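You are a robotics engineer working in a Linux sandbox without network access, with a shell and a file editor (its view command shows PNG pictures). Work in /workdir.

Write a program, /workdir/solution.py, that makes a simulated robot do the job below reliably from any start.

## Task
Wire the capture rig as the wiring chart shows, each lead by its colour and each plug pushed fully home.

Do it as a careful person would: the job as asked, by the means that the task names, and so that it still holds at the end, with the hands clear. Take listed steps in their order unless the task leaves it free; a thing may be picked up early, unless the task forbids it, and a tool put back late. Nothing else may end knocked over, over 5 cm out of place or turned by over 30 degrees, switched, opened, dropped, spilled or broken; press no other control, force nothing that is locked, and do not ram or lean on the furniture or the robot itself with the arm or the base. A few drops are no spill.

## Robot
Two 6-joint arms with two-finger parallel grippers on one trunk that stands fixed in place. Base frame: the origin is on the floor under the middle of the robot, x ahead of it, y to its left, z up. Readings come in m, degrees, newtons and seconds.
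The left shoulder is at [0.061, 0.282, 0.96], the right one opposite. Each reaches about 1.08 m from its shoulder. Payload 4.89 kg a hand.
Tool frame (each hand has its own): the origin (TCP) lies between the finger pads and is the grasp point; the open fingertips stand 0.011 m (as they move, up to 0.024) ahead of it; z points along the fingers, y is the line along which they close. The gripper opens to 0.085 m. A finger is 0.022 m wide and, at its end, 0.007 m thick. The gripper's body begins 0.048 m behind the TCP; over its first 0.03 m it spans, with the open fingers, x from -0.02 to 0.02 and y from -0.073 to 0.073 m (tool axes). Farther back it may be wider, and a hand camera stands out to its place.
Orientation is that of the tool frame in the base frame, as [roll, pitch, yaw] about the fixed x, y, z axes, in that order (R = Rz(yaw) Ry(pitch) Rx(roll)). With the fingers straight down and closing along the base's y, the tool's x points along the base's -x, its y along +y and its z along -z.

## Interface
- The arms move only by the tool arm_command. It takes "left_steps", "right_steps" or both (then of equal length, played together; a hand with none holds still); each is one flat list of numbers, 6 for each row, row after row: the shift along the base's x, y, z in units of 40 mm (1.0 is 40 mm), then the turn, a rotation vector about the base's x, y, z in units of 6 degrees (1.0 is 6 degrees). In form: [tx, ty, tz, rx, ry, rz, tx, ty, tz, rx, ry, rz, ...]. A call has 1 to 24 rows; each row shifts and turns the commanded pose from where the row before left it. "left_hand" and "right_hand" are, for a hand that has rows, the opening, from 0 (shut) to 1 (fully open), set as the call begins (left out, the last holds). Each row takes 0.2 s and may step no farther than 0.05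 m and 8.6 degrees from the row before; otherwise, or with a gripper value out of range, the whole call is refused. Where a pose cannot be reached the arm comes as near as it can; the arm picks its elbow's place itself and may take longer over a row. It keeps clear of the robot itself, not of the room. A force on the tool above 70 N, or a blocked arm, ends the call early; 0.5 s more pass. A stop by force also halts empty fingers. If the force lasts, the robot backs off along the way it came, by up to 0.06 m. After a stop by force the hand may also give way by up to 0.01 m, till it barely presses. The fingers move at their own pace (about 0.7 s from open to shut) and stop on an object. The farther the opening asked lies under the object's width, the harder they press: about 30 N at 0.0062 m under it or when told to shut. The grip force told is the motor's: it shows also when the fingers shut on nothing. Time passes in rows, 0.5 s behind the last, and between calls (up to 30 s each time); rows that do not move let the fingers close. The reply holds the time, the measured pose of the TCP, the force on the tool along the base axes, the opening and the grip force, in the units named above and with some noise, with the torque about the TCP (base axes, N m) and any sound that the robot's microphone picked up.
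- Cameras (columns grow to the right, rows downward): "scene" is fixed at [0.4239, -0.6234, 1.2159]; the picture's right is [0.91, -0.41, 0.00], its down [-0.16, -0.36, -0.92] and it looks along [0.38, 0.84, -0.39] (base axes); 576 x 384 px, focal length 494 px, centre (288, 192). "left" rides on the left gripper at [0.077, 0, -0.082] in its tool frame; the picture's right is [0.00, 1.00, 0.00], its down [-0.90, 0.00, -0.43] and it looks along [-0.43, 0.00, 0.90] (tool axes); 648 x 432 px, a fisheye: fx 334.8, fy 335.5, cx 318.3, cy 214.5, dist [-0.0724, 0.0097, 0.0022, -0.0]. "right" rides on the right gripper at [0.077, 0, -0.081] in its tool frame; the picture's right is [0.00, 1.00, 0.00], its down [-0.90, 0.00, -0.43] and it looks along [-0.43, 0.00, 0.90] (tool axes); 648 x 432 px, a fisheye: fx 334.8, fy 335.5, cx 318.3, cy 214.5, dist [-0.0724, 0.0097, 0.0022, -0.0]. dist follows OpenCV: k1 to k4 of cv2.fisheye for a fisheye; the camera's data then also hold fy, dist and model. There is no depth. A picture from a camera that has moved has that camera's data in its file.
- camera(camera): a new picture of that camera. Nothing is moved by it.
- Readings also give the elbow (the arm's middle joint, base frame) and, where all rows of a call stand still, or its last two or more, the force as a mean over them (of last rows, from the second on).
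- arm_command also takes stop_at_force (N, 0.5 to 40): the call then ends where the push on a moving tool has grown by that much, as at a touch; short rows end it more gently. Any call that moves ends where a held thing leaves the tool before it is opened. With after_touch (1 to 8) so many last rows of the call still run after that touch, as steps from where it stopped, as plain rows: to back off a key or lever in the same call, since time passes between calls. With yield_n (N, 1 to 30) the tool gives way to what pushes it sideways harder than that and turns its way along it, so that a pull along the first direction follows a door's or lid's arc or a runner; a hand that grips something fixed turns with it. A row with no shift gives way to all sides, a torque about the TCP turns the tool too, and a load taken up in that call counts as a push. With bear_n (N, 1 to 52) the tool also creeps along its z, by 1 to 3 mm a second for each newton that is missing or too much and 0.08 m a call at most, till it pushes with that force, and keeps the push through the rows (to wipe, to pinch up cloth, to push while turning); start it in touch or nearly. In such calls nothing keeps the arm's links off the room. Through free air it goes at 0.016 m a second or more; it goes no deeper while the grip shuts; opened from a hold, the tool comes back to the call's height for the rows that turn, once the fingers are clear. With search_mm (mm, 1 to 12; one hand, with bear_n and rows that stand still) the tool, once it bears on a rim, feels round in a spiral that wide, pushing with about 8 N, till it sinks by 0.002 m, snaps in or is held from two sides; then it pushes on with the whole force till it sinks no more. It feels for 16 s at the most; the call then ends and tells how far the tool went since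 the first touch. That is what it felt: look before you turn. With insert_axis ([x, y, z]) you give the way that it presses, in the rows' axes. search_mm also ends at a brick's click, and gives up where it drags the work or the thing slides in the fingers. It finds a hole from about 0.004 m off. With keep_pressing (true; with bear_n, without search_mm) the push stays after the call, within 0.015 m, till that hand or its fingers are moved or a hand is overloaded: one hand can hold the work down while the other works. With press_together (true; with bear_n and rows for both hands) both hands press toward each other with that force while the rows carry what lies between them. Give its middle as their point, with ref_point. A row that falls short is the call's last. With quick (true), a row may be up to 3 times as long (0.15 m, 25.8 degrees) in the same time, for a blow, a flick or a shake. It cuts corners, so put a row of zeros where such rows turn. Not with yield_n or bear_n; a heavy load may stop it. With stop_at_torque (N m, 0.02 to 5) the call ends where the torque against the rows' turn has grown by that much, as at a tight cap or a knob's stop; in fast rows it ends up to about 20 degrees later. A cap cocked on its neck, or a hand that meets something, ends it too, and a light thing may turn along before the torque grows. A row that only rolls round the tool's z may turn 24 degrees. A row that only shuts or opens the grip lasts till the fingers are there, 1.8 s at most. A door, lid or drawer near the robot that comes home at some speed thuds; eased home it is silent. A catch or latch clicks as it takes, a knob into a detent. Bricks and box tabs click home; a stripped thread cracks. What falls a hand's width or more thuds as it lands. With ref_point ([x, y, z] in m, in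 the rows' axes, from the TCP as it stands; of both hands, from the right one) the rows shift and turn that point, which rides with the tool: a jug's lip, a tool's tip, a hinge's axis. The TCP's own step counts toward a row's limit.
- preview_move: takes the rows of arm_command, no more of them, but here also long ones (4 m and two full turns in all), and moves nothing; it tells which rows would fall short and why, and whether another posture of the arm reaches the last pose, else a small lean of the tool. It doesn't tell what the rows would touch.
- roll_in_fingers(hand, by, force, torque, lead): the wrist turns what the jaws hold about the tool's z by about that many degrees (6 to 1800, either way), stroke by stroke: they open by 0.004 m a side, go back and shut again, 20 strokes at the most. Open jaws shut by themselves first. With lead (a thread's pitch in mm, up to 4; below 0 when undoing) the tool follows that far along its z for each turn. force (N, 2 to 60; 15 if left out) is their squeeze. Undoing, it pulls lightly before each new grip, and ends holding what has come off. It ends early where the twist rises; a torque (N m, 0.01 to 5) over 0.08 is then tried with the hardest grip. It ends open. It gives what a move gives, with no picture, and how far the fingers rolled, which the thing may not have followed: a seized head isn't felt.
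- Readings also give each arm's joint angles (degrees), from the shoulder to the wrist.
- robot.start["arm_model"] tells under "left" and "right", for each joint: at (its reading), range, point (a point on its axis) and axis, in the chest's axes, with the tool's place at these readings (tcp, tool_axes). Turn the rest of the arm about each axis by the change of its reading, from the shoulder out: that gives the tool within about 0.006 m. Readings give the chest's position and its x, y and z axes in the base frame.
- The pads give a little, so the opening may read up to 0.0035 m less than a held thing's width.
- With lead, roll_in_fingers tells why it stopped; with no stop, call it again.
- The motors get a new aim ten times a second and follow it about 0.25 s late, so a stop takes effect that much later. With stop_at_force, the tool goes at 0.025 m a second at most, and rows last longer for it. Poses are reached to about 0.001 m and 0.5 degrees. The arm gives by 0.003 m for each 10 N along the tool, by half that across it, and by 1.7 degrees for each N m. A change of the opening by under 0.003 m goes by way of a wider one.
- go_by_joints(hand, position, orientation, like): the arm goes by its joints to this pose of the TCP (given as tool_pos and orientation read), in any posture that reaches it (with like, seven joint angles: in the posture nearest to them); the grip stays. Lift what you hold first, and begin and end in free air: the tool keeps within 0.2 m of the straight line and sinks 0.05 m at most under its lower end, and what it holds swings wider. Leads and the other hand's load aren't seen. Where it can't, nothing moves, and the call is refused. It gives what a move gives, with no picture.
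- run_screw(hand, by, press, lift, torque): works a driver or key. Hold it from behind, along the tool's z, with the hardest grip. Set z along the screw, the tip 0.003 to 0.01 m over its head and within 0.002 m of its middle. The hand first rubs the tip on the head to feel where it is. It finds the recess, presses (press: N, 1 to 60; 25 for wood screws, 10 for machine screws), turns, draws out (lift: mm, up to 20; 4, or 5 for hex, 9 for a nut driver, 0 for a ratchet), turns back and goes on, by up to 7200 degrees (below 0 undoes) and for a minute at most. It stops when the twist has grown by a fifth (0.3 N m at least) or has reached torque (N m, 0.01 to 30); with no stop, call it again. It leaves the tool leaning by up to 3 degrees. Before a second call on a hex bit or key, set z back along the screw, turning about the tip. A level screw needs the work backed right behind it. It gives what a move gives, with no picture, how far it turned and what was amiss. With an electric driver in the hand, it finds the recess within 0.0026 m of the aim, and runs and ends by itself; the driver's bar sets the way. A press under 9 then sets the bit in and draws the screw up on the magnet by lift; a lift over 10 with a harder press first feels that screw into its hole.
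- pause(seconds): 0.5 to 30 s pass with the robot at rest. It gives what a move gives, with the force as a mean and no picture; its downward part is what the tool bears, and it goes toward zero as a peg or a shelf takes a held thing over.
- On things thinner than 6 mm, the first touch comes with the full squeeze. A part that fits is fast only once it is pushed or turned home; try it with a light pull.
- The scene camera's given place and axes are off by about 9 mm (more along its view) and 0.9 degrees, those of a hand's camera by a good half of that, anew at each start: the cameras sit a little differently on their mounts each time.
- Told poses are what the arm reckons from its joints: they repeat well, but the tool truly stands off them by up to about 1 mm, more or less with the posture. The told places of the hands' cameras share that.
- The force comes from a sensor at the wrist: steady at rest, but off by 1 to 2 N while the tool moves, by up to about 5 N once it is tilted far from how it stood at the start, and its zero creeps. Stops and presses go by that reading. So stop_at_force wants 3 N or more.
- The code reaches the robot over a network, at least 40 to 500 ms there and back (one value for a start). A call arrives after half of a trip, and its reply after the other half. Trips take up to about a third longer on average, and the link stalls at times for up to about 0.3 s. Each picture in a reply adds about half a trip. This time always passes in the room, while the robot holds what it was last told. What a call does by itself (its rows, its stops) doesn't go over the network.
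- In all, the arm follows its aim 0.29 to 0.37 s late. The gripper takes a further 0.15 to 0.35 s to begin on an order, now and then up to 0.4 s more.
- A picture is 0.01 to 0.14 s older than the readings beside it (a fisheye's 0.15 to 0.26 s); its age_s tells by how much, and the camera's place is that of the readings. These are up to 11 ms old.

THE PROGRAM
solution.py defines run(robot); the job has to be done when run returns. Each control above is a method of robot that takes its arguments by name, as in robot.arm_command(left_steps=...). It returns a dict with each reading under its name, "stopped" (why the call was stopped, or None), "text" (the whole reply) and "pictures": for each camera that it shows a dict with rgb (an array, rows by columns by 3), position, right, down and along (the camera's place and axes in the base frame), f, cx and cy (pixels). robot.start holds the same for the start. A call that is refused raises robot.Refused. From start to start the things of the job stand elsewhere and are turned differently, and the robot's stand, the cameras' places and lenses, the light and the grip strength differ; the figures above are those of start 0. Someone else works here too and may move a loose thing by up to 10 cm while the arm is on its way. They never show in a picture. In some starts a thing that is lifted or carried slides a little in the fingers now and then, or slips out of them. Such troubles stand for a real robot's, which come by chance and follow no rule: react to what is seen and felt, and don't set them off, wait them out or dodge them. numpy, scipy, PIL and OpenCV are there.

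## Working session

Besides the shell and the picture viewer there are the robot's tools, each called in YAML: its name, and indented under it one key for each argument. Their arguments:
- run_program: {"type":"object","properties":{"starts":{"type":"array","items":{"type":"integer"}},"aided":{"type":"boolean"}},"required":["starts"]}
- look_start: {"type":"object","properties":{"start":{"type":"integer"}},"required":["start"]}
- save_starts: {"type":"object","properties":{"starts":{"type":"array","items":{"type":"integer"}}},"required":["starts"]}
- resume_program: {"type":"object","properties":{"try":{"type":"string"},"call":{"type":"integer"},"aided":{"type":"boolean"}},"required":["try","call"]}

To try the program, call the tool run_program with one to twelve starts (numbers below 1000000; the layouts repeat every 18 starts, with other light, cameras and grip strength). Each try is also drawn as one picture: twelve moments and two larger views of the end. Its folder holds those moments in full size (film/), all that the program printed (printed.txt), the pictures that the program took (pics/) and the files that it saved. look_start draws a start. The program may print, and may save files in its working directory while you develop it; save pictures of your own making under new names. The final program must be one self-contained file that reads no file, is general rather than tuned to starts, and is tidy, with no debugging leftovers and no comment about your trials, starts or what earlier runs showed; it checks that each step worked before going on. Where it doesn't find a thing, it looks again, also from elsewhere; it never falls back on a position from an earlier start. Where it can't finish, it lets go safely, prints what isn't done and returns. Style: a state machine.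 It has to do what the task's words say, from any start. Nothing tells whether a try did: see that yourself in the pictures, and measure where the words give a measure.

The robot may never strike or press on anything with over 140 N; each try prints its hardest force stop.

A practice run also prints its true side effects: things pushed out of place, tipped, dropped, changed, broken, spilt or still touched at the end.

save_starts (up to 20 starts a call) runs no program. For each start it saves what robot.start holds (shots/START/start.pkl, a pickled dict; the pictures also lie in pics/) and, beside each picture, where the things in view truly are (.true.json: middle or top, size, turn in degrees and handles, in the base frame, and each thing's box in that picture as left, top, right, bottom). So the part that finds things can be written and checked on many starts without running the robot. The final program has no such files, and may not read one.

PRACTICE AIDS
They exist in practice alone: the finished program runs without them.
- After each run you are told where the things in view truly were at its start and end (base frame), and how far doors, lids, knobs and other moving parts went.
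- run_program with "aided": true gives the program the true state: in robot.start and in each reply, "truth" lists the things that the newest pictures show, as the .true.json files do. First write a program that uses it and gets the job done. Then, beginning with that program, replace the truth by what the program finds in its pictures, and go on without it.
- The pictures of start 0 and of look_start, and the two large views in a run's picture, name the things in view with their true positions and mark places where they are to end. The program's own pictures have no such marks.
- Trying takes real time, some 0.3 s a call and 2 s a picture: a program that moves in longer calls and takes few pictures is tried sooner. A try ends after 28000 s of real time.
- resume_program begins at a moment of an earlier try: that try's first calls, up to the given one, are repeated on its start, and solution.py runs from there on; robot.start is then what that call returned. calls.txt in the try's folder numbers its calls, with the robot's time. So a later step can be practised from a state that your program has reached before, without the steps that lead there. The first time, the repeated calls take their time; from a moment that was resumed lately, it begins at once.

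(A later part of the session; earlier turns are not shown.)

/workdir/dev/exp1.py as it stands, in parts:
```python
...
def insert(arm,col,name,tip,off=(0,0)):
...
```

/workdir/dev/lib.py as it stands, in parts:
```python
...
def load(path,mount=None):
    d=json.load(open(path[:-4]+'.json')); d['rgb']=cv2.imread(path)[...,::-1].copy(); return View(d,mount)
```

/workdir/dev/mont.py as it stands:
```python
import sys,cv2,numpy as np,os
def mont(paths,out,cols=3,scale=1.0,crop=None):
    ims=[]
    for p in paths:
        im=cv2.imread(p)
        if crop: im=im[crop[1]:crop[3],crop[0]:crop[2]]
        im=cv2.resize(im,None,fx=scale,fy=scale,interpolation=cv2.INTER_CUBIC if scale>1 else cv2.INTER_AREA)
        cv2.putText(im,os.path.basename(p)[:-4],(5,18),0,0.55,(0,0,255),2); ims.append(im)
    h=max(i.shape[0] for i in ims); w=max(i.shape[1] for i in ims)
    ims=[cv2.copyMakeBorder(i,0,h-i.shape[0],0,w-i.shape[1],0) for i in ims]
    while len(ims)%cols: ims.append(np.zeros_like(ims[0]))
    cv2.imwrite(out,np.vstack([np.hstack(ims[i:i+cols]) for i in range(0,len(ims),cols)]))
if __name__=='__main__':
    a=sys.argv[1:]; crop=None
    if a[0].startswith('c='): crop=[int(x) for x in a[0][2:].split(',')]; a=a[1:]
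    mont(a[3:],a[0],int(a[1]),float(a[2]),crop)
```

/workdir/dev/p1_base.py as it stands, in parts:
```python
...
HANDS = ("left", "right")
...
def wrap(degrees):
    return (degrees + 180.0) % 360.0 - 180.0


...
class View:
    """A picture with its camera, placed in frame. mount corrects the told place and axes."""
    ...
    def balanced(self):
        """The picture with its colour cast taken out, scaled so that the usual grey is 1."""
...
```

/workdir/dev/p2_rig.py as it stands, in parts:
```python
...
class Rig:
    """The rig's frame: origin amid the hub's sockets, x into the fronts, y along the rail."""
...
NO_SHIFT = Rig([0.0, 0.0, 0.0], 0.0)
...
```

```bash
cd /workdir; cat runs/007_start2/log.txt | cut -c1-330 | grep -v "^left_\|^right_"
```

```text
left [0.813  0.0139 0.7916] 0.13482648796071647 [ 0.0002 -0.0006 -0.0043  0.0074  0.0073  0.0017] 0.1678730647724517
right [0.8121 0.0156 0.7891] 0.012575957679815772 [-0.0005 -0.0013  0.0103  0.0038  0.0015  0.0012] 0.15488712110350478
apex blue [-0.0722 -0.3324 -0.048 ] 0.2273349043703687
down [-0.0709 -0.3341 -0.0251 28.1874 -0.      0.    ]
gap 0.0036 [-0.0499  0.41    0.01  ]
hang [ -0.0896  -0.4698   0.2557 -89.6126  -0.       0.    ] [(array([-0.0912, -0.4295, -0.0011]), 4), (array([-0.0883, -0.5025,  0.0199]), 2)]
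laid blue [(array([-0.0762, -0.4175, -0.0421]), -5, 90, [0.74, 0.754]), (array([-0.0923, -0.5125, -0.0421]), 3, 90, [0.74, 0.754])]
apex yellow [-0.1331 -0.2729 -0.048 ] 0.22978895533916785
down [ -0.1328  -0.2733  -0.025  -11.5126  -0.       0.    ]
gap 0.0036 [-0.5699  0.2301 -0.32  ]
hang [ -0.0901  -0.2906   0.2548 -89.9126  -0.       0.1   ] [(array([-0.0972, -0.2245,  0.0029]), 11), (array([-0.0952, -0.3265,  0.0159]), 4)]
laid yellow [(array([-0.0742, -0.2195, -0.0431]), 9, 90, [0.74, 0.752]), (array([-0.0932, -0.3565, -0.0431]), -4, 90, [0.74, 0.752])]
apex green [-0.066   0.2698 -0.048 ] 0.1384353340444536
down [-0.0663  0.2701 -0.0229 -0.3348  0.1     0.    ]
gap 0.0 [ 0.0291 -0.3701  0.26  ]
hang [-0.0885 -0.0842  0.2542 89.7652  0.1    -0.    ] [(array([-0.0926,  0.1343, -0.0446]), 90), (array([-0.0416,  0.1342, -0.0446]), 90)]
laid green [(array([-0.0926,  0.1343, -0.0446]), -108, 90, [0.74, 0.754]), (array([-0.0416,  0.1342, -0.0446]), -108, 90, [0.74, 0.754])]
apex red [-0.2173  0.3563 -0.048 ] 0.223925011479154
down [-0.2182  0.3561 -0.0273 12.5652 -0.     -0.    ]
gap 0.0036 [ 0.0292 -0.3501  0.59  ]
hang [-0.0904  0.2898  0.255  89.7652  0.2     0.2   ] [(array([-0.0912,  0.3073,  0.0094]), 14), (array([-0.0962,  0.3323,  0.0184]), 6)]
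laid red [(array([-0.0855,  0.2043, -0.0446]), -17, 92, [0.74, 0.753]), (array([-0.0902,  0.3423, -0.0456]), 5, 90, [0.74, 0.752])]
apex blue [-0.3017 -0.4637 -0.048 ] 0.22079801757696343
down [ -0.303   -0.4641  -0.0286 -90.6126  -0.4     -0.1   ]
gap 0.0032 [-0.4398  1.0001 -0.06  ]
hang [ -0.0894   0.0864   0.2547 -90.2126  -1.4      1.6   ] [(array([-0.0941,  0.1115,  0.0039]), 6), (array([-0.0931,  0.0375,  0.0149]), 7)]
laid blue [(array([-0.1101,  0.1465, -0.0341]), -13, 100, [0.743, 0.767]), (array([-0.0861,  0.0435, -0.0421]), -4, 90, [0.74, 0.754])]
plugs green [(array([-0.0411,  0.1325, -0.0421]), -108, 90, [0.74, 0.754]), (array([-0.0911,  0.1325, -0.0421]), -113, 90, [0.74, 0.754])]
down None [ -7.2459 -15.0975  45.7008]
grip green gap 0.0 [-0.5099  0.2501 -0.04  ] [-0.0107  0.      0.0667]
truth in hand [array([-0.0911,  0.1325, -0.0421]), array([-0.0411,  0.1325, -0.0421])] [-0.0563 -0.1642  0.    ]
pre CAM 2 DATA [ 0.091   0.1542 -0.0779] [-0.7998  0.7002 -0.84  ]
clock: 320.5
right joints allow a turn about the tool's z of: [160.0, -180.0]
chest position: [0.0001, -0.0, 
in None [20.3909 -0.3511 -0.5779] [-0.22 -0.02  0.23]  t 4.699999999999989
[(array([-0.0911,  0.1325, -0.0421]), 157.0, 90), (array([-0.0411,  0.1325, -0.0421]), 162.0, 90)]
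  pull 0 0.0 [-0.2 -0.3  0.2] 
  pull 1 -0.8 [ 0.  -0.4  0.1] 
  pull 2 -2.2 [0.5 0.  0.3] 
  pull 3 -3.1 [ 0.4 -0.4  0.4] 
  pull 4 -4.3 [0.9 0.4 0.1] 
  pull 5 -5.2 [0.7 0.1 0.2] 
  pull 6 -6.6 [ 0.9 -0.1  0.3] 
  pull 7 -7.6 [1.1 0.1 0.3] 
  pull 8 -9.0 [0.6 0.2 0.1] 
  pull 9 -9.1 [ 0.6  0.2 -0.2] 
  pull 10 -10.2 [ 0.5 -0.3  0.2] 
  pull 11 -11.2 [1.1 0.1 0.2] 
  pull 12 -12.5 [ 1.  -0.3  0.2] 
  pull 13 -13.4 [0.8 0.  0.2] 
again None [26.6909  0.0475 -0.1779] [ 0.28   -0.0901  0.29  ] 
relax [ 0.33   -0.1001  0.24  ]
plugs green [(array([-0.0411,  0.1325, -0.0421]), -108, 90, [0.74, 0.754]), (array([-0.0911,  0.1325, -0.0421]), -113, 90, [0.74, 0.754])]
down None [ -6.446  -15.6977  48.3008]
grip green gap 0.0 [0.1801 0.47   0.21  ] [-0.01    0.      0.0696]
truth in hand [array([-0.0911,  0.1325, -0.0421]), array([-0.0411,  0.1325, -0.0421])] [-0.0565 -0.026   0.0018]
pre hub CAM 2 [-0.6251 -0.2457 -0.6305] [-0.3698  0.7201 -0.11  ]
touch None [2.9749 1.9527 2.2695]
clock: 404.3
right joints allow a turn about the tool's z of: [150.0, -190.0]
chest position: [0.0001, -0.0, 0.9599]
chest axes: [[1.0, 0.0, 0.0], [0.0, 1.0, 0.0], [0.0, 0.0, 1.0]]
in None [82.975   2.1351  2.6695] [ 0.1399 -0.29   -0.7   ]  t 15.600000000000023
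[(array([-0.0911,  0.1325, -0.0421]), 157.0, 90), (array([-0.0411,  0.1325, -0.0421]), 162.0, 90)]
relax [ 0.14  0.01 -0.82]
plugs yellow [(array([-0.0932, -0.3565, -0.0431]), -4, 90, [0.74, 0.752]), (array([-0.0742, -0.2195, -0.0431]), 9, 90, [0.74, 0.752])]
down None [0.3464 0.1651 0.1592]
grip yellow gap 0.0124 [-0.0898  0.84   -0.35  ] [-0.0302  0.      0.0253]
truth in hand [array([-0.0572, -0.0775, -0.0001]), array([-0.0932, -0.3555, -0.0431])] [-0.0575 -0.077  -0.0001]
pre hub LIGHT [ 0.3782 -0.3432 -0.0212] [-0.3898  0.7201 -1.01  ]
touch stopped in row 4 (right hand): the force on the tool changed by as much as was asked; the commanded pose now lies on the row's line, as far along as the tool got [0.8784 2.4558 1.8788]
clock: 450.0
right joints allow a turn about the tool's z of: [150.0, -190.0]
the right tool went since the first touch: [0.0143, -0.0023, -0.0002]
chest position: [0.0001, -0.0, 0.9599]
chest axes: [[1.0, 0.0, 0.0001], [0.0
in stopped in row 3 (right hand): it sank and bears again, or is held from two sides; the commanded pose is now the measured one [15.6779  0.1526  1.7788] [-1.2601 -0.4597  0.24  ] snap t 8.399999999999977
[(array([-0.0122, -0.0785,  0.0019]), -90.0, 88), (array([-0.0942, -0.3545, -0.0431]), -140.0, 90)]
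  pull 0 0.0 [-1.1 -0.6  0.2] 
  pull 1 -0.1 [ 3.5  0.4 -0.5] 
  pull 2 -0.1 [ 6.8  0.7 -1. ] 
  pull 3 -0.5 [ 8.6 -0.1 -1.2] 
  pull 4 -2.1 [ 8.5 -0.  -0.9] 
  pull 5 -2.7 [ 8.3 -0.6 -1.2] 
  pull 6 -5.3 [5.1 0.5 0. ] 
  pull 7 -7.1 [ 3.3 -0.2  0.3] 
  pull 8 -7.6 [3.3 0.2 1.9] 
  pull 9 -10.0 [ 1.3 -0.5  1.1] 
  pull 10 -10.6 [ 1.3 -0.9  2.5] pop
  pull 11 -11.7 [ 0.  -1.5  3. ] 
  pull 12 -12.4 [ 0.7 -0.1  0.7] 
  pull 13 -13.7 [0.3 0.1 0.7] 
again stopped in row 11 (right hand): the force on the tool changed by as much as was asked; the commanded pose now lies on the row's line, as far along as the tool got [15.3779  0.0526  1.6788] [-1.62    0.0004  2.49  ] snap
relax [-0.3599  0.4101  1.01  ]
plugs yellow [(array([-0.0942, -0.3535, -0.0431]), -53, 90, [0.74, 0.752])]
down None [-0.3223 -0.3394 -0.8408]
grip yellow gap 0.0124 [-0.2898  0.8201  1.86  ] [-0.0303  0.      0.0252]
truth in hand [array([-0.0122, -0.0785,  0.0009]), array([-0.0562, -0.2495, -0.0011])] [-0.0572 -0.25   -0.0014]
pre STROBE SYNC [ 0.356  -0.2432  0.219 ] [-0.5498  1.1201 -0.84  ]
clock: 521.9
right joints allow a turn about the tool's z of: [170.0, -180.0]
chest position: [0.0001, -0.0, 
in stopped in row 13 (right hand): the force on the tool changed by as much as was asked; the commanded pose now lies on the row's line, as far along as the tool got [14.0561 -0.1471  0.719 ] [-0.8602 -0.8998  2.62  ] snap t 4.5
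[(array([-0.0122, -0.0785,  0.0009]), -90.0, 90), (array([-0.0122, -0.2505,  0.0009]), -90.0, 89)]
relax [-0.0402 -0.71    0.78  ]
plugs blue [(array([-0.0869,  0.0453, -0.0446]), -4, 90, [0.74, 0.754]), (array([-0.1106,  0.1483, -0.0366]), -13, 100, [0.743, 0.767])]
down None [-0.0356  0.1552 -0.9992]
grip blue gap 0.0152 [-0.4305 -0.209   1.02  ] [-0.0298  0.      0.024 ]
truth in hand [array([-0.0576,  0.1652, -0.0006]), array([-0.0869,  0.0453, -0.0446])] [-0.0563  0.1651 -0.0005]
pre CAM 1 DATA [-0.3345 -0.3227 -0.5827] [ 0.0195 -0.21    0.48  ]
clock: 565.3
left joints allow a turn about the tool's z of: [180.0, -160.0]
chest position: [0.0001, -0.0
in stopped in row 9 (left hand): the force on the tool changed by as much as was asked; the commanded pose now lies on the row's line, as far along as the tool got [ 1.9662 -0.0375 -1.4827] [-3.6082  0.7485 -1.14  ]  t 3.6000000000000227
[(array([-0.0256,  0.1651, -0.0016]), -90.0, 101), (array([-0.0859,  0.0443, -0.0446]), -97.0, 90)]
relax [-3.9885  0.6594 -0.65  ]
plugs blue [(array([-0.0859,  0.0443, -0.0446]), -8, 90, [0.74, 0.754]), (array([-0.0236,  0.1681, -0.0366]), 4, 89, [0.746, 0.764])]
down None [ 0.0712 -0.7496 -0.0409]
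grip blue gap 0.0152 [ 0.1696 -0.1604  0.69  ] [-0.0291  0.      0.0267]
truth in hand [array([-0.0246,  0.1671, -0.0366]), array([-0.0569,  0.0262,  0.0004])] [-0.0569  0.0263 -0.0003]
pre hub CAM 1 [0.161  0.3751 0.0857] [ 0.0898 -0.0702  0.3   ]
touch stopped in row 4 (left hand): the force on the tool changed by as much as was asked; the commanded pose now lies on the row's line, as far along as the tool got [-0.6407 -2.4325 -2.6143]
clock: 613.0
left joints allow a turn about the tool's z of: [190.0, -150.0]
the left tool went since the first touch: [0.0136, 0.0023, 0.0021]
chest position: [0.0001, -0.0, 0.9599]
chest axes: [[1.0, 0.0, 0.0001], [0.0, 1.0, 
in stopped in row 3 (left hand): it sank and bears again, or is held from two sides; the commanded pose is now the measured one [13.3652  0.0346 -0.0143] [-2.1699  0.0251 -0.72  ] snap t 10.800000000000068
[(array([-0.0246,  0.1671, -0.0366]), -86.0, 89), (array([-0.0139,  0.0271, -0.0006]), -90.0, 87)]
relax [-1.5888  0.5237 -0.6   ]
plugs red [(array([-0.0855,  0.2043, -0.0446]), -17, 92, [0.74, 0.753]), (array([-0.0902,  0.3423, -0.0456]), 5, 90, [0.74, 0.752])]
down None [ 0.4042 -0.0787  0.1591]
grip red gap 0.0124 [-0.3109 -0.3893  0.8   ] [-0.0259  0.      0.0261]
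truth in hand [array([-0.0558,  0.0782, -0.0006]), array([-0.0892,  0.3363, -0.0456])] [-0.056   0.078   0.0002]
pre hub POWER [-0.2186 -0.4314 -0.0888] [ 0.0395 -0.2101  0.41  ]
touch stopped in row 4 (left hand): the force on the tool changed by as much as was asked; the commanded pose now lies on the row's line, as far along as the tool got [ 0.7825 -2.0432 -1.8888]
clock: 659.2
left joints allow a turn about the tool's z of: [190.0, -160.0]
the left tool went since the first touch: [0.0099, 0.0022, 0.0016]
chest position: [0.0001, -0.0, 0.9599]
chest axes: [[1.0, 0.0, 0.0001], [0.0, 1.0, 
in stopped in row 3 (left hand): it sank and bears again, or is held from two sides; the commanded pose is now the measured one [11.1877  0.1323 -0.1888] [-1.0894  0.2426 -0.38  ] snap t 7.399999999999977
[(array([-0.0148,  0.0791, -0.0016]), -90.0, 89), (array([-0.0892,  0.3353, -0.0456]), -41.0, 90)]
  pull 0 0.0 [-0.9  0.1 -0.4] 
  pull 1 -0.1 [ 3.5  0.1 -1.1] 
  pull 2 -0.2 [ 7.  -1.3 -1.5] 
  pull 3 -1.6 [ 7.8 -0.7 -1.5] 
  pull 4 -2.9 [ 7.4 -1.1 -1.6] 
  pull 5 -3.0 [ 7.8 -1.4 -1.8] 
  pull 6 -5.1 [ 7.3 -0.6 -1.4] 
  pull 7 -6.4 [ 3.2 -0.7  0.8] 
  pull 8 -8.8 [ 0.1 -0.3  0.3] pop
  pull 9 -9.6 [ 0.2 -1.1  1.9] 
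  pull 10 -10.8 [ 0.   0.1 -0.3] 
  pull 11 -11.6 [ 0.1  0.1 -0.3] 
  pull 12 -12.7 [ 0.   0.  -0.1] 
  pull 13 -13.9 [-0.2  0.1 -0.1] 
again stopped in row 11 (left hand): the force on the tool changed by as much as was asked; the commanded pose now lies on the row's line, as far along as the tool got [10.8879  0.233  -0.1888] [-1.3887  0.5733  2.03  ] snap
relax [-0.1299  0.0603  0.41  ]
plugs red [(array([-0.0892,  0.3343, -0.0456]), 52, 90, [0.74, 0.752])]
down None [ 0.5373 -0.308   0.4591]
grip red gap 0.0124 [-0.0899  0.0602  0.61  ] [-0.0259  0.      0.0276]
truth in hand [array([-0.0148,  0.0791, -0.0016]), array([-0.0553,  0.2602,  0.0004])] [-0.0552  0.2605 -0.0004]
pre BATTERY OUT [ 0.082  -0.031   0.6531] [-0.3802 -0.0991  0.19  ]
clock: 725.9
left joints allow a turn about the tool's z of: [170.0, -170.0]
chest position: [0.0001, -0.0,
in stopped in row 11 (left hand): the force on the tool changed by as much as was asked; the commanded pose now lies on the row's line, as far along as the tool got [10.2836  0.6356 -1.2469] [-1.9545  2.3546 -0.93  ] snap t 4.300000000000068
[(array([-0.0148,  0.0791, -0.0016]), -90.0, 89), (array([-0.0143,  0.2611, -0.0016]), -89.0, 89)]
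relax [-2.3771  1.2356 -1.08  ]
```

```bash
cd /workdir; cat > dev/tags.py <<'E'
import pickle,glob,sys,numpy as np,json
def recs(run):
    R=pickle.load(open(run+'/rec.pkl','rb')); fs=[f for f in sorted(glob.glob(run+'/pics/*.png'),key=lambda f:int(f.split('/')[-1].split('_')[0])) if not f.split('/')[-1].startswith('000') and 'scene' not in f]
    for r,f in zip(R,fs): r['file']=f
    return R[:len(fs)]
if __name__=='__main__':
    print(' '.join(r['file'] for r in recs(sys.argv[1]) if any(r['tag'].startswith(t) for t in sys.argv[2:])))
E
python3 dev/mont.py v/a.png 4 0.7 $(python3 dev/tags.py runs/007_start2 laid) $(python3 dev/tags.py runs/007_start2 end | cut -d' ' -f2) $(python3 dev/tags.py runs/008_start3 laid) $(python3 dev/tags.py runs/008_start3 end| cut -d' ' -f2)
```

```text
(no output)
```

View /workdir/v/a.png

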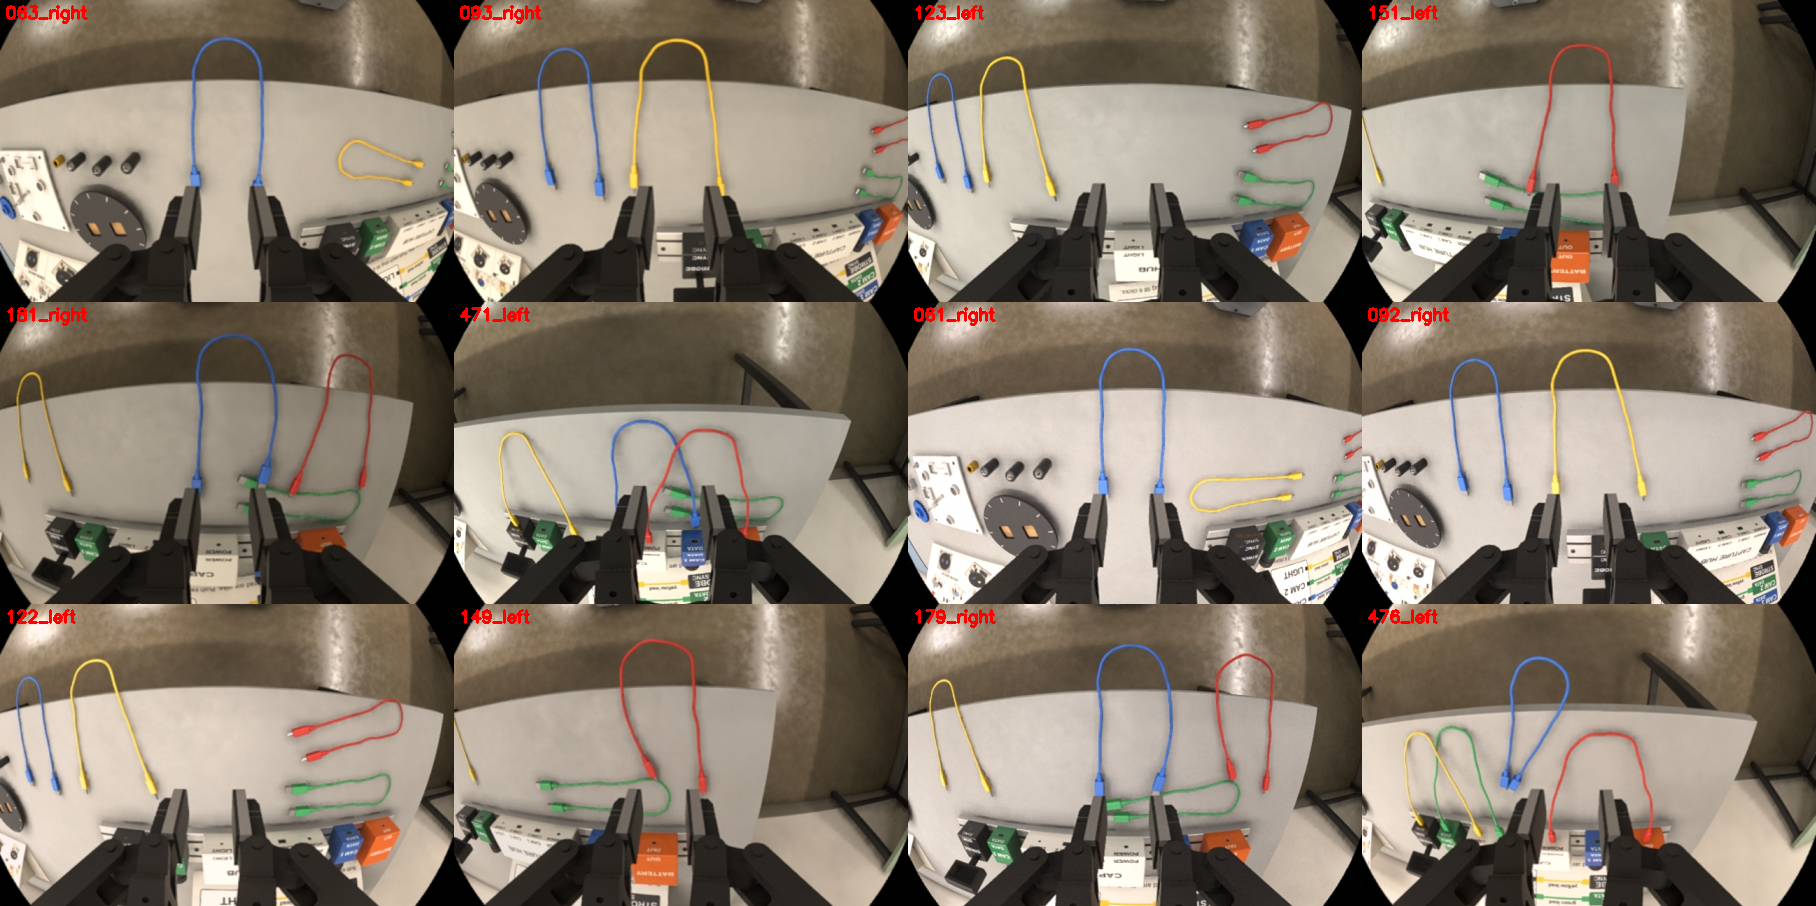

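```bash
cd /workdir; cat runs/008_start3/log.txt | cut -c1-250 | grep -v "^left_\|^right_\|^chest\|^clock\|joints allow\|  pull [789]\|  pull 1[0-9]\|^relax" | sed 's/stopped in row \([0-9]*\).*got/STOP\1/; s/stopped in row \([0-9]*\).*measured one/SANK/; s/array//g'; head -c 1500 runs/008_start3/calls.txt; tail -5 runs/008_start3/calls.txt
```

```text
left [ 0.8126 -0.0354  0.7911] -0.015330909638087926 [ 0.006  -0.003  -0.0023 -0.0035  0.0104 -0.0022] 0.12013164429221096
right [ 0.8126 -0.0351  0.7907] -0.17164149037485907 [ 0.0034 -0.0075 -0.0045  0.0022 -0.003   0.003 ] 0.21295335876207816
apex blue [-0.138 -0.394 -0.048] 0.22754274825807866
down [-0.1366 -0.397  -0.0254  4.2716 -0.      0.1   ]
gap 0.0036 [-0.0498 -0.0501  0.03  ]
hang [ -0.0905  -0.4699   0.2549 -89.9284   0.1     -0.4   ] [(([-0.1013, -0.4192, -0.0007]), 8), (([-0.0911, -0.4902,  0.0163]), 4)]
laid blue [(([-0.0763, -0.4232, -0.0437]), -3, 90, [0.74, 0.754]), (([-0.0901, -0.5142, -0.0437]), 1, 90, [0.74, 0.754])]
apex yellow [-0.067  -0.3639 -0.048 ] 0.22899423692774815
down [-0.0669 -0.3653 -0.0254  1.5716  0.1     0.    ]
gap 0.0036 [0.0695 0.1702 0.05  ]
hang [ -0.0901  -0.2908   0.2551 -89.9284   0.2     -0.2   ] [(([-0.0867, -0.3002,  0.0063]), 12), (([-0.0996, -0.3332,  0.0133]), 7)]
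laid yellow [(([-0.085 , -0.1952, -0.0447]), 15, 90, [0.74, 0.752]), (([-0.0866, -0.3382, -0.0447]), -2, 90, [0.74, 0.752])]
apex green [-0.0961  0.2504 -0.048 ] 0.19638895073590326
down [-0.0948  0.2461 -0.0225 11.8153  0.2     0.4   ]
gap 0.0 [-0.5701  0.3098  0.3   ]
hang [-0.0899 -0.0848  0.2547 89.6153 -2.6    -3.3   ] [(([-0.0806,  0.0554, -0.0441]), 90), (([-0.0326,  0.0694, -0.0441]), 90)]
laid green [(([-0.0806,  0.0554, -0.0441]), -88, 90, [0.74, 0.754]), (([-0.0326,  0.0694, -0.0441]), -89, 90, [0.74, 0.754])]
apex red [-0.2233  0.2724 -0.048 ] 0.22427924713734146
down [-0.2234  0.2738 -0.027  16.4153  0.1     0.3   ]
gap 0.0036 [-0.1301  0.47   -0.68  ]
hang [-0.0898  0.2901  0.2553 90.0153 -0.2    -0.3   ] [(([-0.0626,  0.2584,  0.0049]), 5), (([-0.0697,  0.3364,  0.0229]), 6)]
laid red [(([-0.1186,  0.2564, -0.0441]), 23, 90, [0.74, 0.755]), (([-0.0927,  0.3404, -0.0451]), 8, 90, [0.74, 0.752])]
apex blue [-0.3014 -0.465  -0.048 ] 0.2215603810474302
down [ -0.302   -0.4652  -0.0296 -90.9284  -0.      -0.1   ]
gap 0.0036 [-0.1302  0.0796  0.17  ]
hang [ -0.0901   0.085    0.2552 -90.5284  -0.2      0.    ] [(([-0.0949,  0.1118,  0.0053]), 5), (([-0.0957,  0.0318,  0.0153]), 7)]
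laid blue [(([-0.101 ,  0.1318, -0.0437]), -15, 90, [0.74, 0.754]), (([-0.0917,  0.0358, -0.0437]), -2, 90, [0.74, 0.754])]
plugs green [(([-0.0598,  0.0559, -0.0437]), -80, 90, [0.74, 0.754]), (([-0.0328,  0.069 , -0.0437]), 91, 90, [0.74, 0.754])]
down STOP10 [ 0.7862 -0.6341 10.6442]
grip green gap 0.0149 [ 0.1094  0.2103 -0.17  ] [-0.027   0.      0.0362]
truth in hand [([-0.0561, -0.1651, -0.0007]), ([-0.0227,  0.047 , -0.0427])] [-0.0565 -0.1653 -0.0006]
pre CAM 2 DATA [ 0.0928 -0.0365 -0.5392] [-0.261   0.3392 -0.36  ]
in STOP13 [13.8933 -0.1832 -0.3392] [-4.0249 -1.7221  0.43  ] snap t 4.899999999999977
[(([-0.0121, -0.164 , -0.0007]), -90.0, 90), (([-0.0227,  0.048 , -0.0427]), -86.0, 87)]
  pull 0 0.0 [-0.5 -0.4 -2.5] 
  pull 1 -0.2 [ 3.9 -0.7 -3.6] 
  pull 2 -0.2 [ 4.1 -0.7 -3.6] 
  pull 3 -0.3 [ 8.4 -0.7 -4.4] 
  pull 4 -1.6 [ 8.3 -0.2 -3.8] 
  pull 5 -2.5 [ 8.5  0.2 -3.8] 
  pull 6 -3.6 [ 8.8  0.1 -2.1] 
again STOP11 [14.093  -0.0826 -0.4392] [-3.7239 -2.0512 -0.06  ] snap
plugs green [(([-0.0227,  0.048 , -0.0427]), 4, 87, [0.739, 0.756])]
down None [0.3214 0.4642 0.3008]
grip green gap 0.0149 [ 0.1795  0.1505 -0.18  ] [-0.029   0.      0.0254]
truth in hand [([-0.0121, -0.164 , -0.0007]), ([-0.0565, -0.0261,  0.0003])] [-0.0562 -0.0272  0.0003]
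pre hub CAM 2 [-0.2566  1.0628 -0.2288] [ 0.2397  0.0907 -0.51  ]
touch STOP4 [0.4482 1.5769 1.7712]
the right tool went since the first touch: [0.0134, -0.0024, 0.0002]
in SANK [14.2556 -0.8817  1.9712] [-2.0012  0.404  -0.44  ] snap t 10.199999999999989
[(([-0.0121, -0.165 , -0.0007]), -90.0, 90), (([-0.0135, -0.026 ,  0.0013]), -90.0, 83)]
plugs yellow [(([-0.0866, -0.3382, -0.0447]), -2, 90, [0.74, 0.752]), (([-0.085 , -0.1952, -0.0447]), 15, 90, [0.74, 0.752])]
down None [-0.2098  0.103  -0.4558]
grip yellow gap 0.0124 [-0.1023  0.7797  1.43  ] [-0.0307  0.      0.0271]
truth in hand [([-0.0584, -0.0771, -0.0007]), ([-0.0856, -0.3352, -0.0447])] [-0.0571 -0.0775 -0.0013]
pre hub LIGHT [ 0.6293 -0.2405  0.1444] [-0.0596 -0.1402 -0.65  ]
touch None [1.8278 2.375  1.7444]
the right tool went since the first touch: [0.0141, -0.0028, -0.0016]
in SANK [16.2355 -0.1818  0.2444] [-1.7004  0.1249 -0.12  ] snap t 10.199999999999989
[(([-0.0124, -0.078 ,  0.0003]), -90.0, 88), (([-0.0856, -0.3342, -0.0447]), -136.0, 90)]
  pull 0 0.0 [-1.2  0.1  0.1] 
  pull 1 -0.1 [ 3.1 -0.1 -0.8] 
  pull 2 -0.2 [ 5.9  1.5 -1.4] 
  pull 3 -0.9 [ 8.3  1.2 -1.3] 
  pull 4 -2.1 [ 8.4  1.2 -1.2] 
  pull 5 -2.8 [ 8.4  1.2 -1. ] 
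  pull 6 -5.1 [ 5.3  0.6 -0.3] 
again STOP11 [16.2355 -0.1818  0.3444] [-1.0698 -0.0732  1.24  ] snap
plugs yellow [(([-0.0856, -0.3332, -0.0447]), -49, 90, [0.74, 0.752])]
down None [ 0.2623  0.2725 -0.2558]
grip yellow gap 0.0124 [0.4292 0.2813 0.43  ] [-0.0301  0.      0.0272]
truth in hand [([-0.0124, -0.078 , -0.0007]), ([-0.0569, -0.2501,  0.0003])] [-0.0571 -0.2506  0.0001]
pre STROBE SYNC [-0.035   0.7584 -0.2973] [ 0.2497  0.0907 -0.62  ]
in STOP14 [14.5679 -0.1858 -0.0973] [-1.1185 -0.5034 -0.37  ] snap t 4.899999999999977
[(([-0.0124, -0.078 , -0.0007]), -90.0, 90), (([-0.0119, -0.25  , -0.0007]), -90.0, 89)]
plugs blue [(([-0.1176, -0.0016, -0.0441]), -18, 90, [0.74, 0.754]), (([-0.1136,  0.0164, -0.0441]), -34, 90, [0.74, 0.754])]
down STOP10 [ 0.0509  0.5187 10.6465]
grip blue gap 0.0 [-1.2006  2.0897  3.21  ] [-0.0281  0.      0.0379]
truth in hand [([-0.1146,  0.0134, -0.0441]), ([-0.1206, -0.0056, -0.0441])] [-0.1179  0.002  -0.0357]
pre CAM 1 DATA [0.554  0.4996 0.3489] [ 0.0999  0.53   -1.01  ]
in None [19.8542 -0.0942 -0.1511] [-2.7    -0.0507  0.03  ]  t 4.600000000000023
[(([-0.1146,  0.0134, -0.0441]), -125.0, 90), (([-0.1206, -0.0056, -0.0441]), -110.0, 90)]
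plugs blue [(([-0.1206, -0.0056, -0.0441]), -20, 90, [0.74, 0.754]), (([-0.1146,  0.0134, -0.0441]), -35, 90, [0.74, 0.754])]
down STOP9 [ 0.6191  0.3254 11.8465]
grip blue gap 0.0 [-0.0403  1.19    1.22  ] [-0.0271  0.      0.038 ]
truth in hand [([-0.1116,  0.0164, -0.0441]), ([-0.1176, -0.0006, -0.0441])] [-0.0572  0.0258 -0.0006]
pre hub CAM 1 [ 0.3732 -0.8002 -0.4535] [-0.2403  0.9399 -0.94  ]
touch None [ 2.773  -2.1985 -1.6535]
the left tool went since the first touch: [0.0, -0.0019, -0.0017]
in None [18.4734 -3.7943 -3.2535] [-8.5795 -1.7023  5.12  ]  t 21.799999999999955
[(([-0.1116,  0.0164, -0.0441]), -124.0, 90), (([-0.1176, -0.0006, -0.0441]), -109.0, 90)]
plugs red [(([-0.1186,  0.2564, -0.0441]), 23, 90, [0.74, 0.755]), (([-0.0927,  0.3404, -0.0451]), 8, 90, [0.74, 0.752])]
down None [ 0.0065 -0.0765  0.1465]
grip red gap 0.0124 [-0.1601  0.53   -0.27  ] [-0.0263  0.      0.026 ]
truth in hand [([-0.0556,  0.0774, -0.0001]), ([-0.0937,  0.3344, -0.0451])] [-0.0549  0.0777  0.0003]
pre hub POWER [ 0.2351 -0.4995  0.1933] [ 0.1198  0.84   -1.39  ]
touch STOP4 [ 1.0348 -1.6982 -1.9067]
the left tool went since the first touch: [0.0096, 0.0015, 0.0029]
in SANK [11.1345 -0.2955  0.8933] [-1.3801  0.2596 -0.38  ] snap t 8.199999999999932
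[(([-0.0156,  0.0784, -0.0001]), -90.0, 87), (([-0.0937,  0.3344, -0.0451]), -40.0, 90)]
  pull 0 0.0 [-1.1  0.3 -0.3] 
  pull 1 -0.1 [ 3.6 -1.3 -0.7] 
  pull 2 -0.2 [ 6.4 -0.6 -0.8] 
  pull 3 -1.2 [ 7.9 -1.7 -0.4] 
  pull 4 -2.3 [ 7.8 -2.1 -0.5] 
  pull 5 -3.4 [ 8.  -1.7 -0.4] 
  pull 6 -5.6 [ 4.6 -1.1  0.2] 
again STOP11 [11.0344 -0.1955  1.1933] [-2.      0.1095  1.38  ] snap
plugs red [(([-0.0937,  0.3334, -0.0451]), 52, 90, [0.74, 0.752])]
down None [ 0.0493 -0.0155 -1.1535]
grip red gap 0.0124 [-0.24    0.0399 -0.65  ] [-0.0264  0.      0.0254]
truth in hand [([-0.0156,  0.0784, -0.0001]), ([-0.0546,  0.2594,  0.0009])] [-0.0543  0.2602  0.0004]
pre BATTERY OUT [-0.6553  0.1003 -0.5066] [-0.0702  0.84   -1.02  ]
in STOP12 [ 9.9445  0.7042 -0.7066] [-2.0305  2.0295 -1.16  ] snap t 4.5
[(([-0.0156,  0.0784, -0.0001]), -90.0, 88), (([-0.0156,  0.2604, -0.0001]), -90.0, 89)]
1 1.7 s arm_command
2 4.4 s arm_command
3 4.6 s camera
4 7.1 s arm_command
5 7.3 s camera
6 9.9 s arm_command
7 10.1 s camera
8 12.6 s arm_command
9 12.8 s camera
10 15.0 s arm_command
11 15.2 s camera
12 18.4 s arm_command
13 22.1 s arm_command
14 22.3 s camera
15 24.9 s arm_command
16 25.1 s camera
17 27.7 s arm_command
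18 27.9 s camera
19 30.3 s arm_command
20 30.5 s camera
21 32.8 s arm_command
22 33.0 s camera
23 36.0 s arm_command
24 38.2 s arm_command
25 38.4 s camera
26 40.7 s arm_command
27 40.9 s camera
28 43.5 s arm_command
29 43.7 s camera
30 47.2 s arm_command
31 47.4 s camera
32 49.5 s arm_command
33 49.8 s camera
34 51.5 s arm_command
35 53.9 s arm_command
36 55.9 s arm_command
37 56.1 s camera
38 61.1 s arm_command
39 61.3 s camera
40 66.8 s arm_command
41 67.0 s camera
42 72.8 s arm_command
43 76.2 s arm_command
44 78.2 s arm_command
45 80.1 s arm_command
46 83.9 s arm_command
47 84.2 s camera
48 86.7 s arm_command
49 86.9 s camera
50 89.2 s arm_command
51 89.5 s camera
52 92.0 s arm_command
53 92.2 s camera
54 95.8 s arm_command
55 96.0 s camera
56 98.1 s arm_command
57 98.3 s camera
58 100.1 s arm_command
59 102.3 s arm_command
60 104.5 s arm_command
61 104.7 s camera
62 109.6 s arm_command
63 109.8 s camera
64 115.4 s arm_command
65 115.6 s camera
66 121.4 s arm_command
67 125.0 s arm_command
68 127.2 s arm_command
69 129.0 s arm_command
70 132.8 s arm_command
71 133.0 s camera
72 134.8 s arm_command
73 137.2 s arm_command
74 137.5 s camera
75 139.8 s arm_424 752.1 s arm_command
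425 752.3 s camera
426 754.9 s arm_command
427 755.1 s camera
428 758.8 s arm_command
```

```bash
cd /workdir; cat > dev/lib.py <<'E'
import glob,json,os,pickle,time,sys
_d=os.path.dirname(os.path.abspath(__file__))
for _f in sorted(glob.glob(_d+'/p[0-9]_*.py')): exec(compile(open(_f).read(),_f,'exec'))
np.set_printoptions(precision=4,suppress=True,linewidth=200)
from tags import recs
def load(path,mount=None,frame=None):
    d=json.load(open(path[:-4]+'.json')); d['rgb']=cv2.imread(path)[...,::-1].copy(); return View(d,np.zeros(6) if mount is None else mount,frame or NO_SHIFT)
def rview(r):
    f=r.get('frame') or r.get('rig'); r['F']=Rig(*f) if f else NO_SHIFT
    return load(r['file'],r['mount'],r['F'])
E
cat > dev/t5.py <<'E'
import sys; sys.path.insert(0,'dev')
from lib import *
S={}
for s in range(18):
  for h in HANDS:
    v=load(f'shots/{s}/pics/000_{h}.png'); B=v.balanced(); hsv=cv2.cvtColor(B,cv2.COLOR_RGB2HSV)
    for t in json.load(open(f'shots/{s}/pics/000_{h}.true.json'))['things']:
        if t['name'].endswith('plug'):
            x0,y0,x1,y1=t['box']; p=hsv[max(y0,0):y1,max(x0,0):x1].reshape(-1,3); p=p[p[:,2]>0.3]
            if len(p)<200: continue
            p=p[p[:,1]>np.percentile(p[:,1],80)]; m=np.median(np.c_[wrap(p[:,0]-100)+100,p[:,1:]],0)
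            if m[1]>0.3: S.setdefault(t['name'],[]).append(m)
for k,a in S.items(): print(k,len(a),np.percentile(a,[0,3,50,97,100],axis=0).T.round(2).tolist())
ims=[]
for s in (0,1,4,6,7,11,12,15):
    v=load(f'shots/{s}/pics/000_right.png' if s%2 else f'shots/{s}/pics/000_left.png'); B=v.balanced(); hsv=cv2.cvtColor(B,cv2.COLOR_RGB2HSV)
    ch=(B.max(2)-B.min(2)); sat=ch/(B.max(2)+0.15)
    o=cv2.cvtColor(np.dstack([hsv[...,0],np.ones_like(sat),np.clip(sat*2,0,1)]),cv2.COLOR_HSV2BGR)*255
    ims.append(np.hstack([v.rgb[...,::-1],o.astype(np.uint8)]))
cv2.imwrite('v/a.png',cv2.resize(np.vstack([np.hstack(ims[i:i+2]) for i in range(0,8,2)]),None,fx=.72,fy=.72,interpolation=cv2.INTER_AREA))
E
python3 dev/t5.py
```

```text
Traceback (most recent call last):
  File "/workdir/dev/t5.py", line 9, in <module>
    x0,y0,x1,y1=t['box']; p=hsv[max(y0,0):y1,max(x0,0):x1].reshape(-1,3); p=p[p[:,2]>0.3]
                ~^^^^^^^
KeyError: 'box'
```

View /workdir/v/a.png

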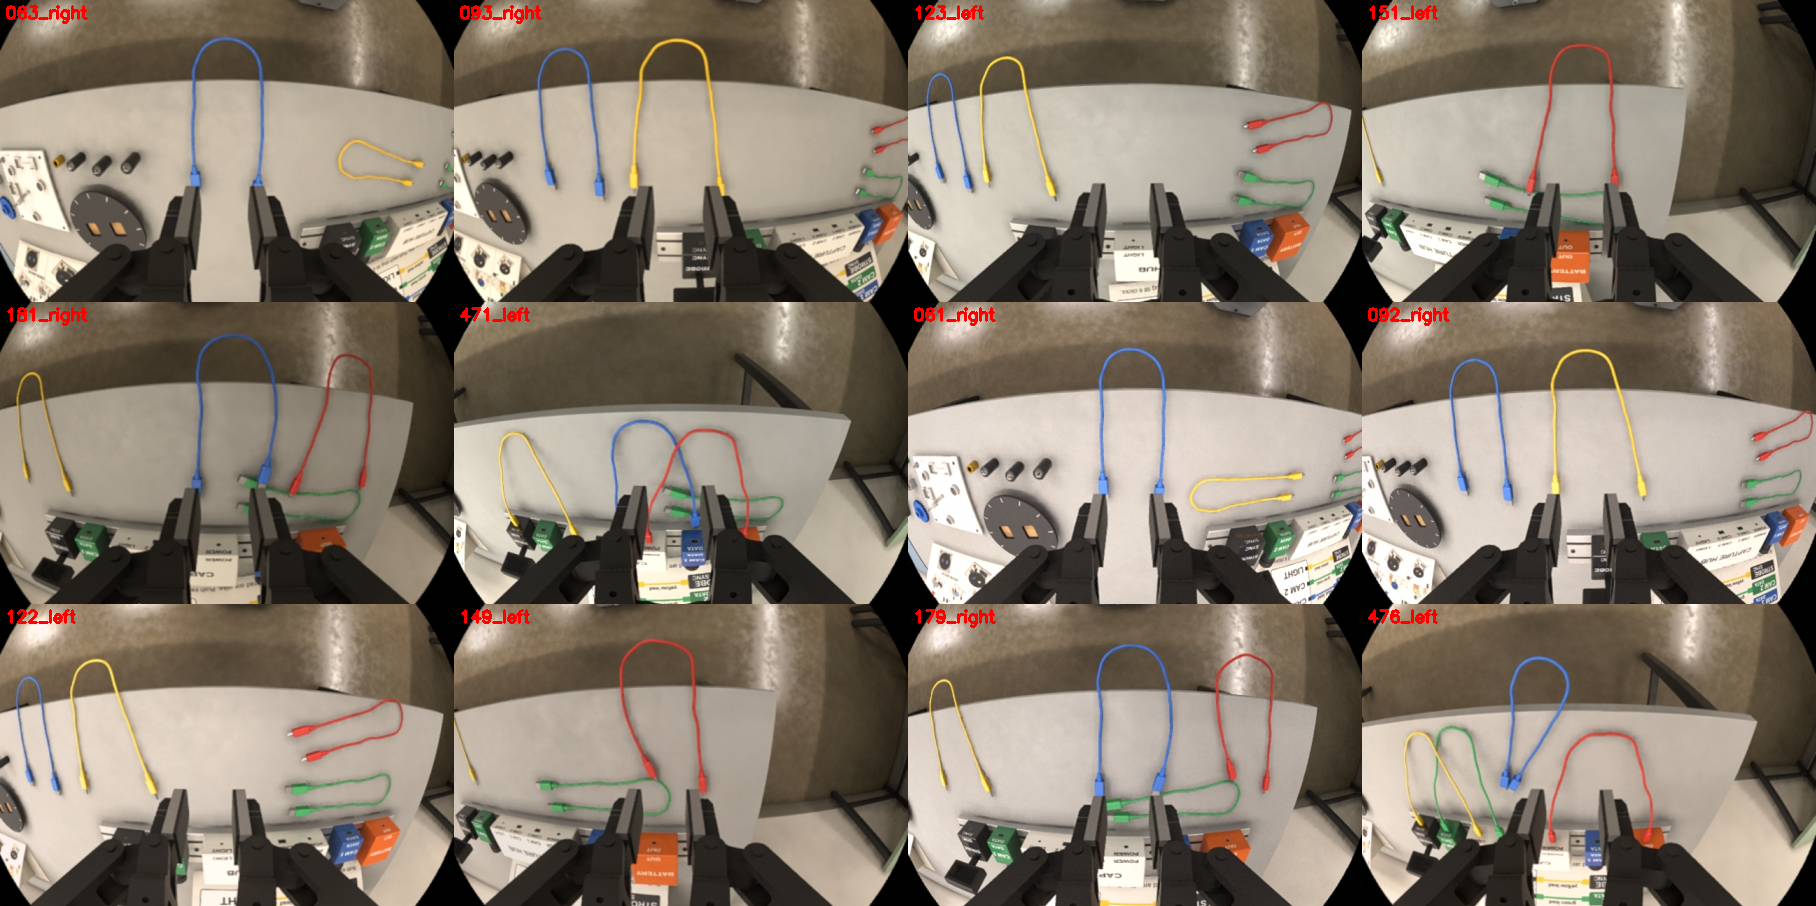

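```bash
cd /workdir; sed -i "s/if t\['name'\].endswith('plug'):/if t['name'].endswith('plug') and 'box' in t:/" dev/t5.py; rm v/a.png; python3 dev/t5.py
```

```text
red plug 72 [[0.68, 1.65, 2.62, 3.29, 3.67], [0.55, 0.57, 0.65, 0.72, 0.73], [0.87, 0.9, 1.04, 1.23, 1.25]]
blue plug 72 [[217.28, 218.84, 220.21, 221.19, 221.44], [0.54, 0.55, 0.62, 0.69, 0.7], [1.02, 1.06, 1.28, 1.44, 1.46]]
green plug 63 [[137.61, 137.67, 138.85, 141.44, 143.21], [0.45, 0.46, 0.52, 0.55, 0.57], [0.58, 0.71, 0.86, 1.09, 1.15]]
yellow plug 66 [[46.69, 46.87, 49.15, 57.58, 59.16], [0.44, 0.48, 0.62, 0.75, 0.76], [1.01, 1.04, 1.23, 1.5, 1.51]]
```

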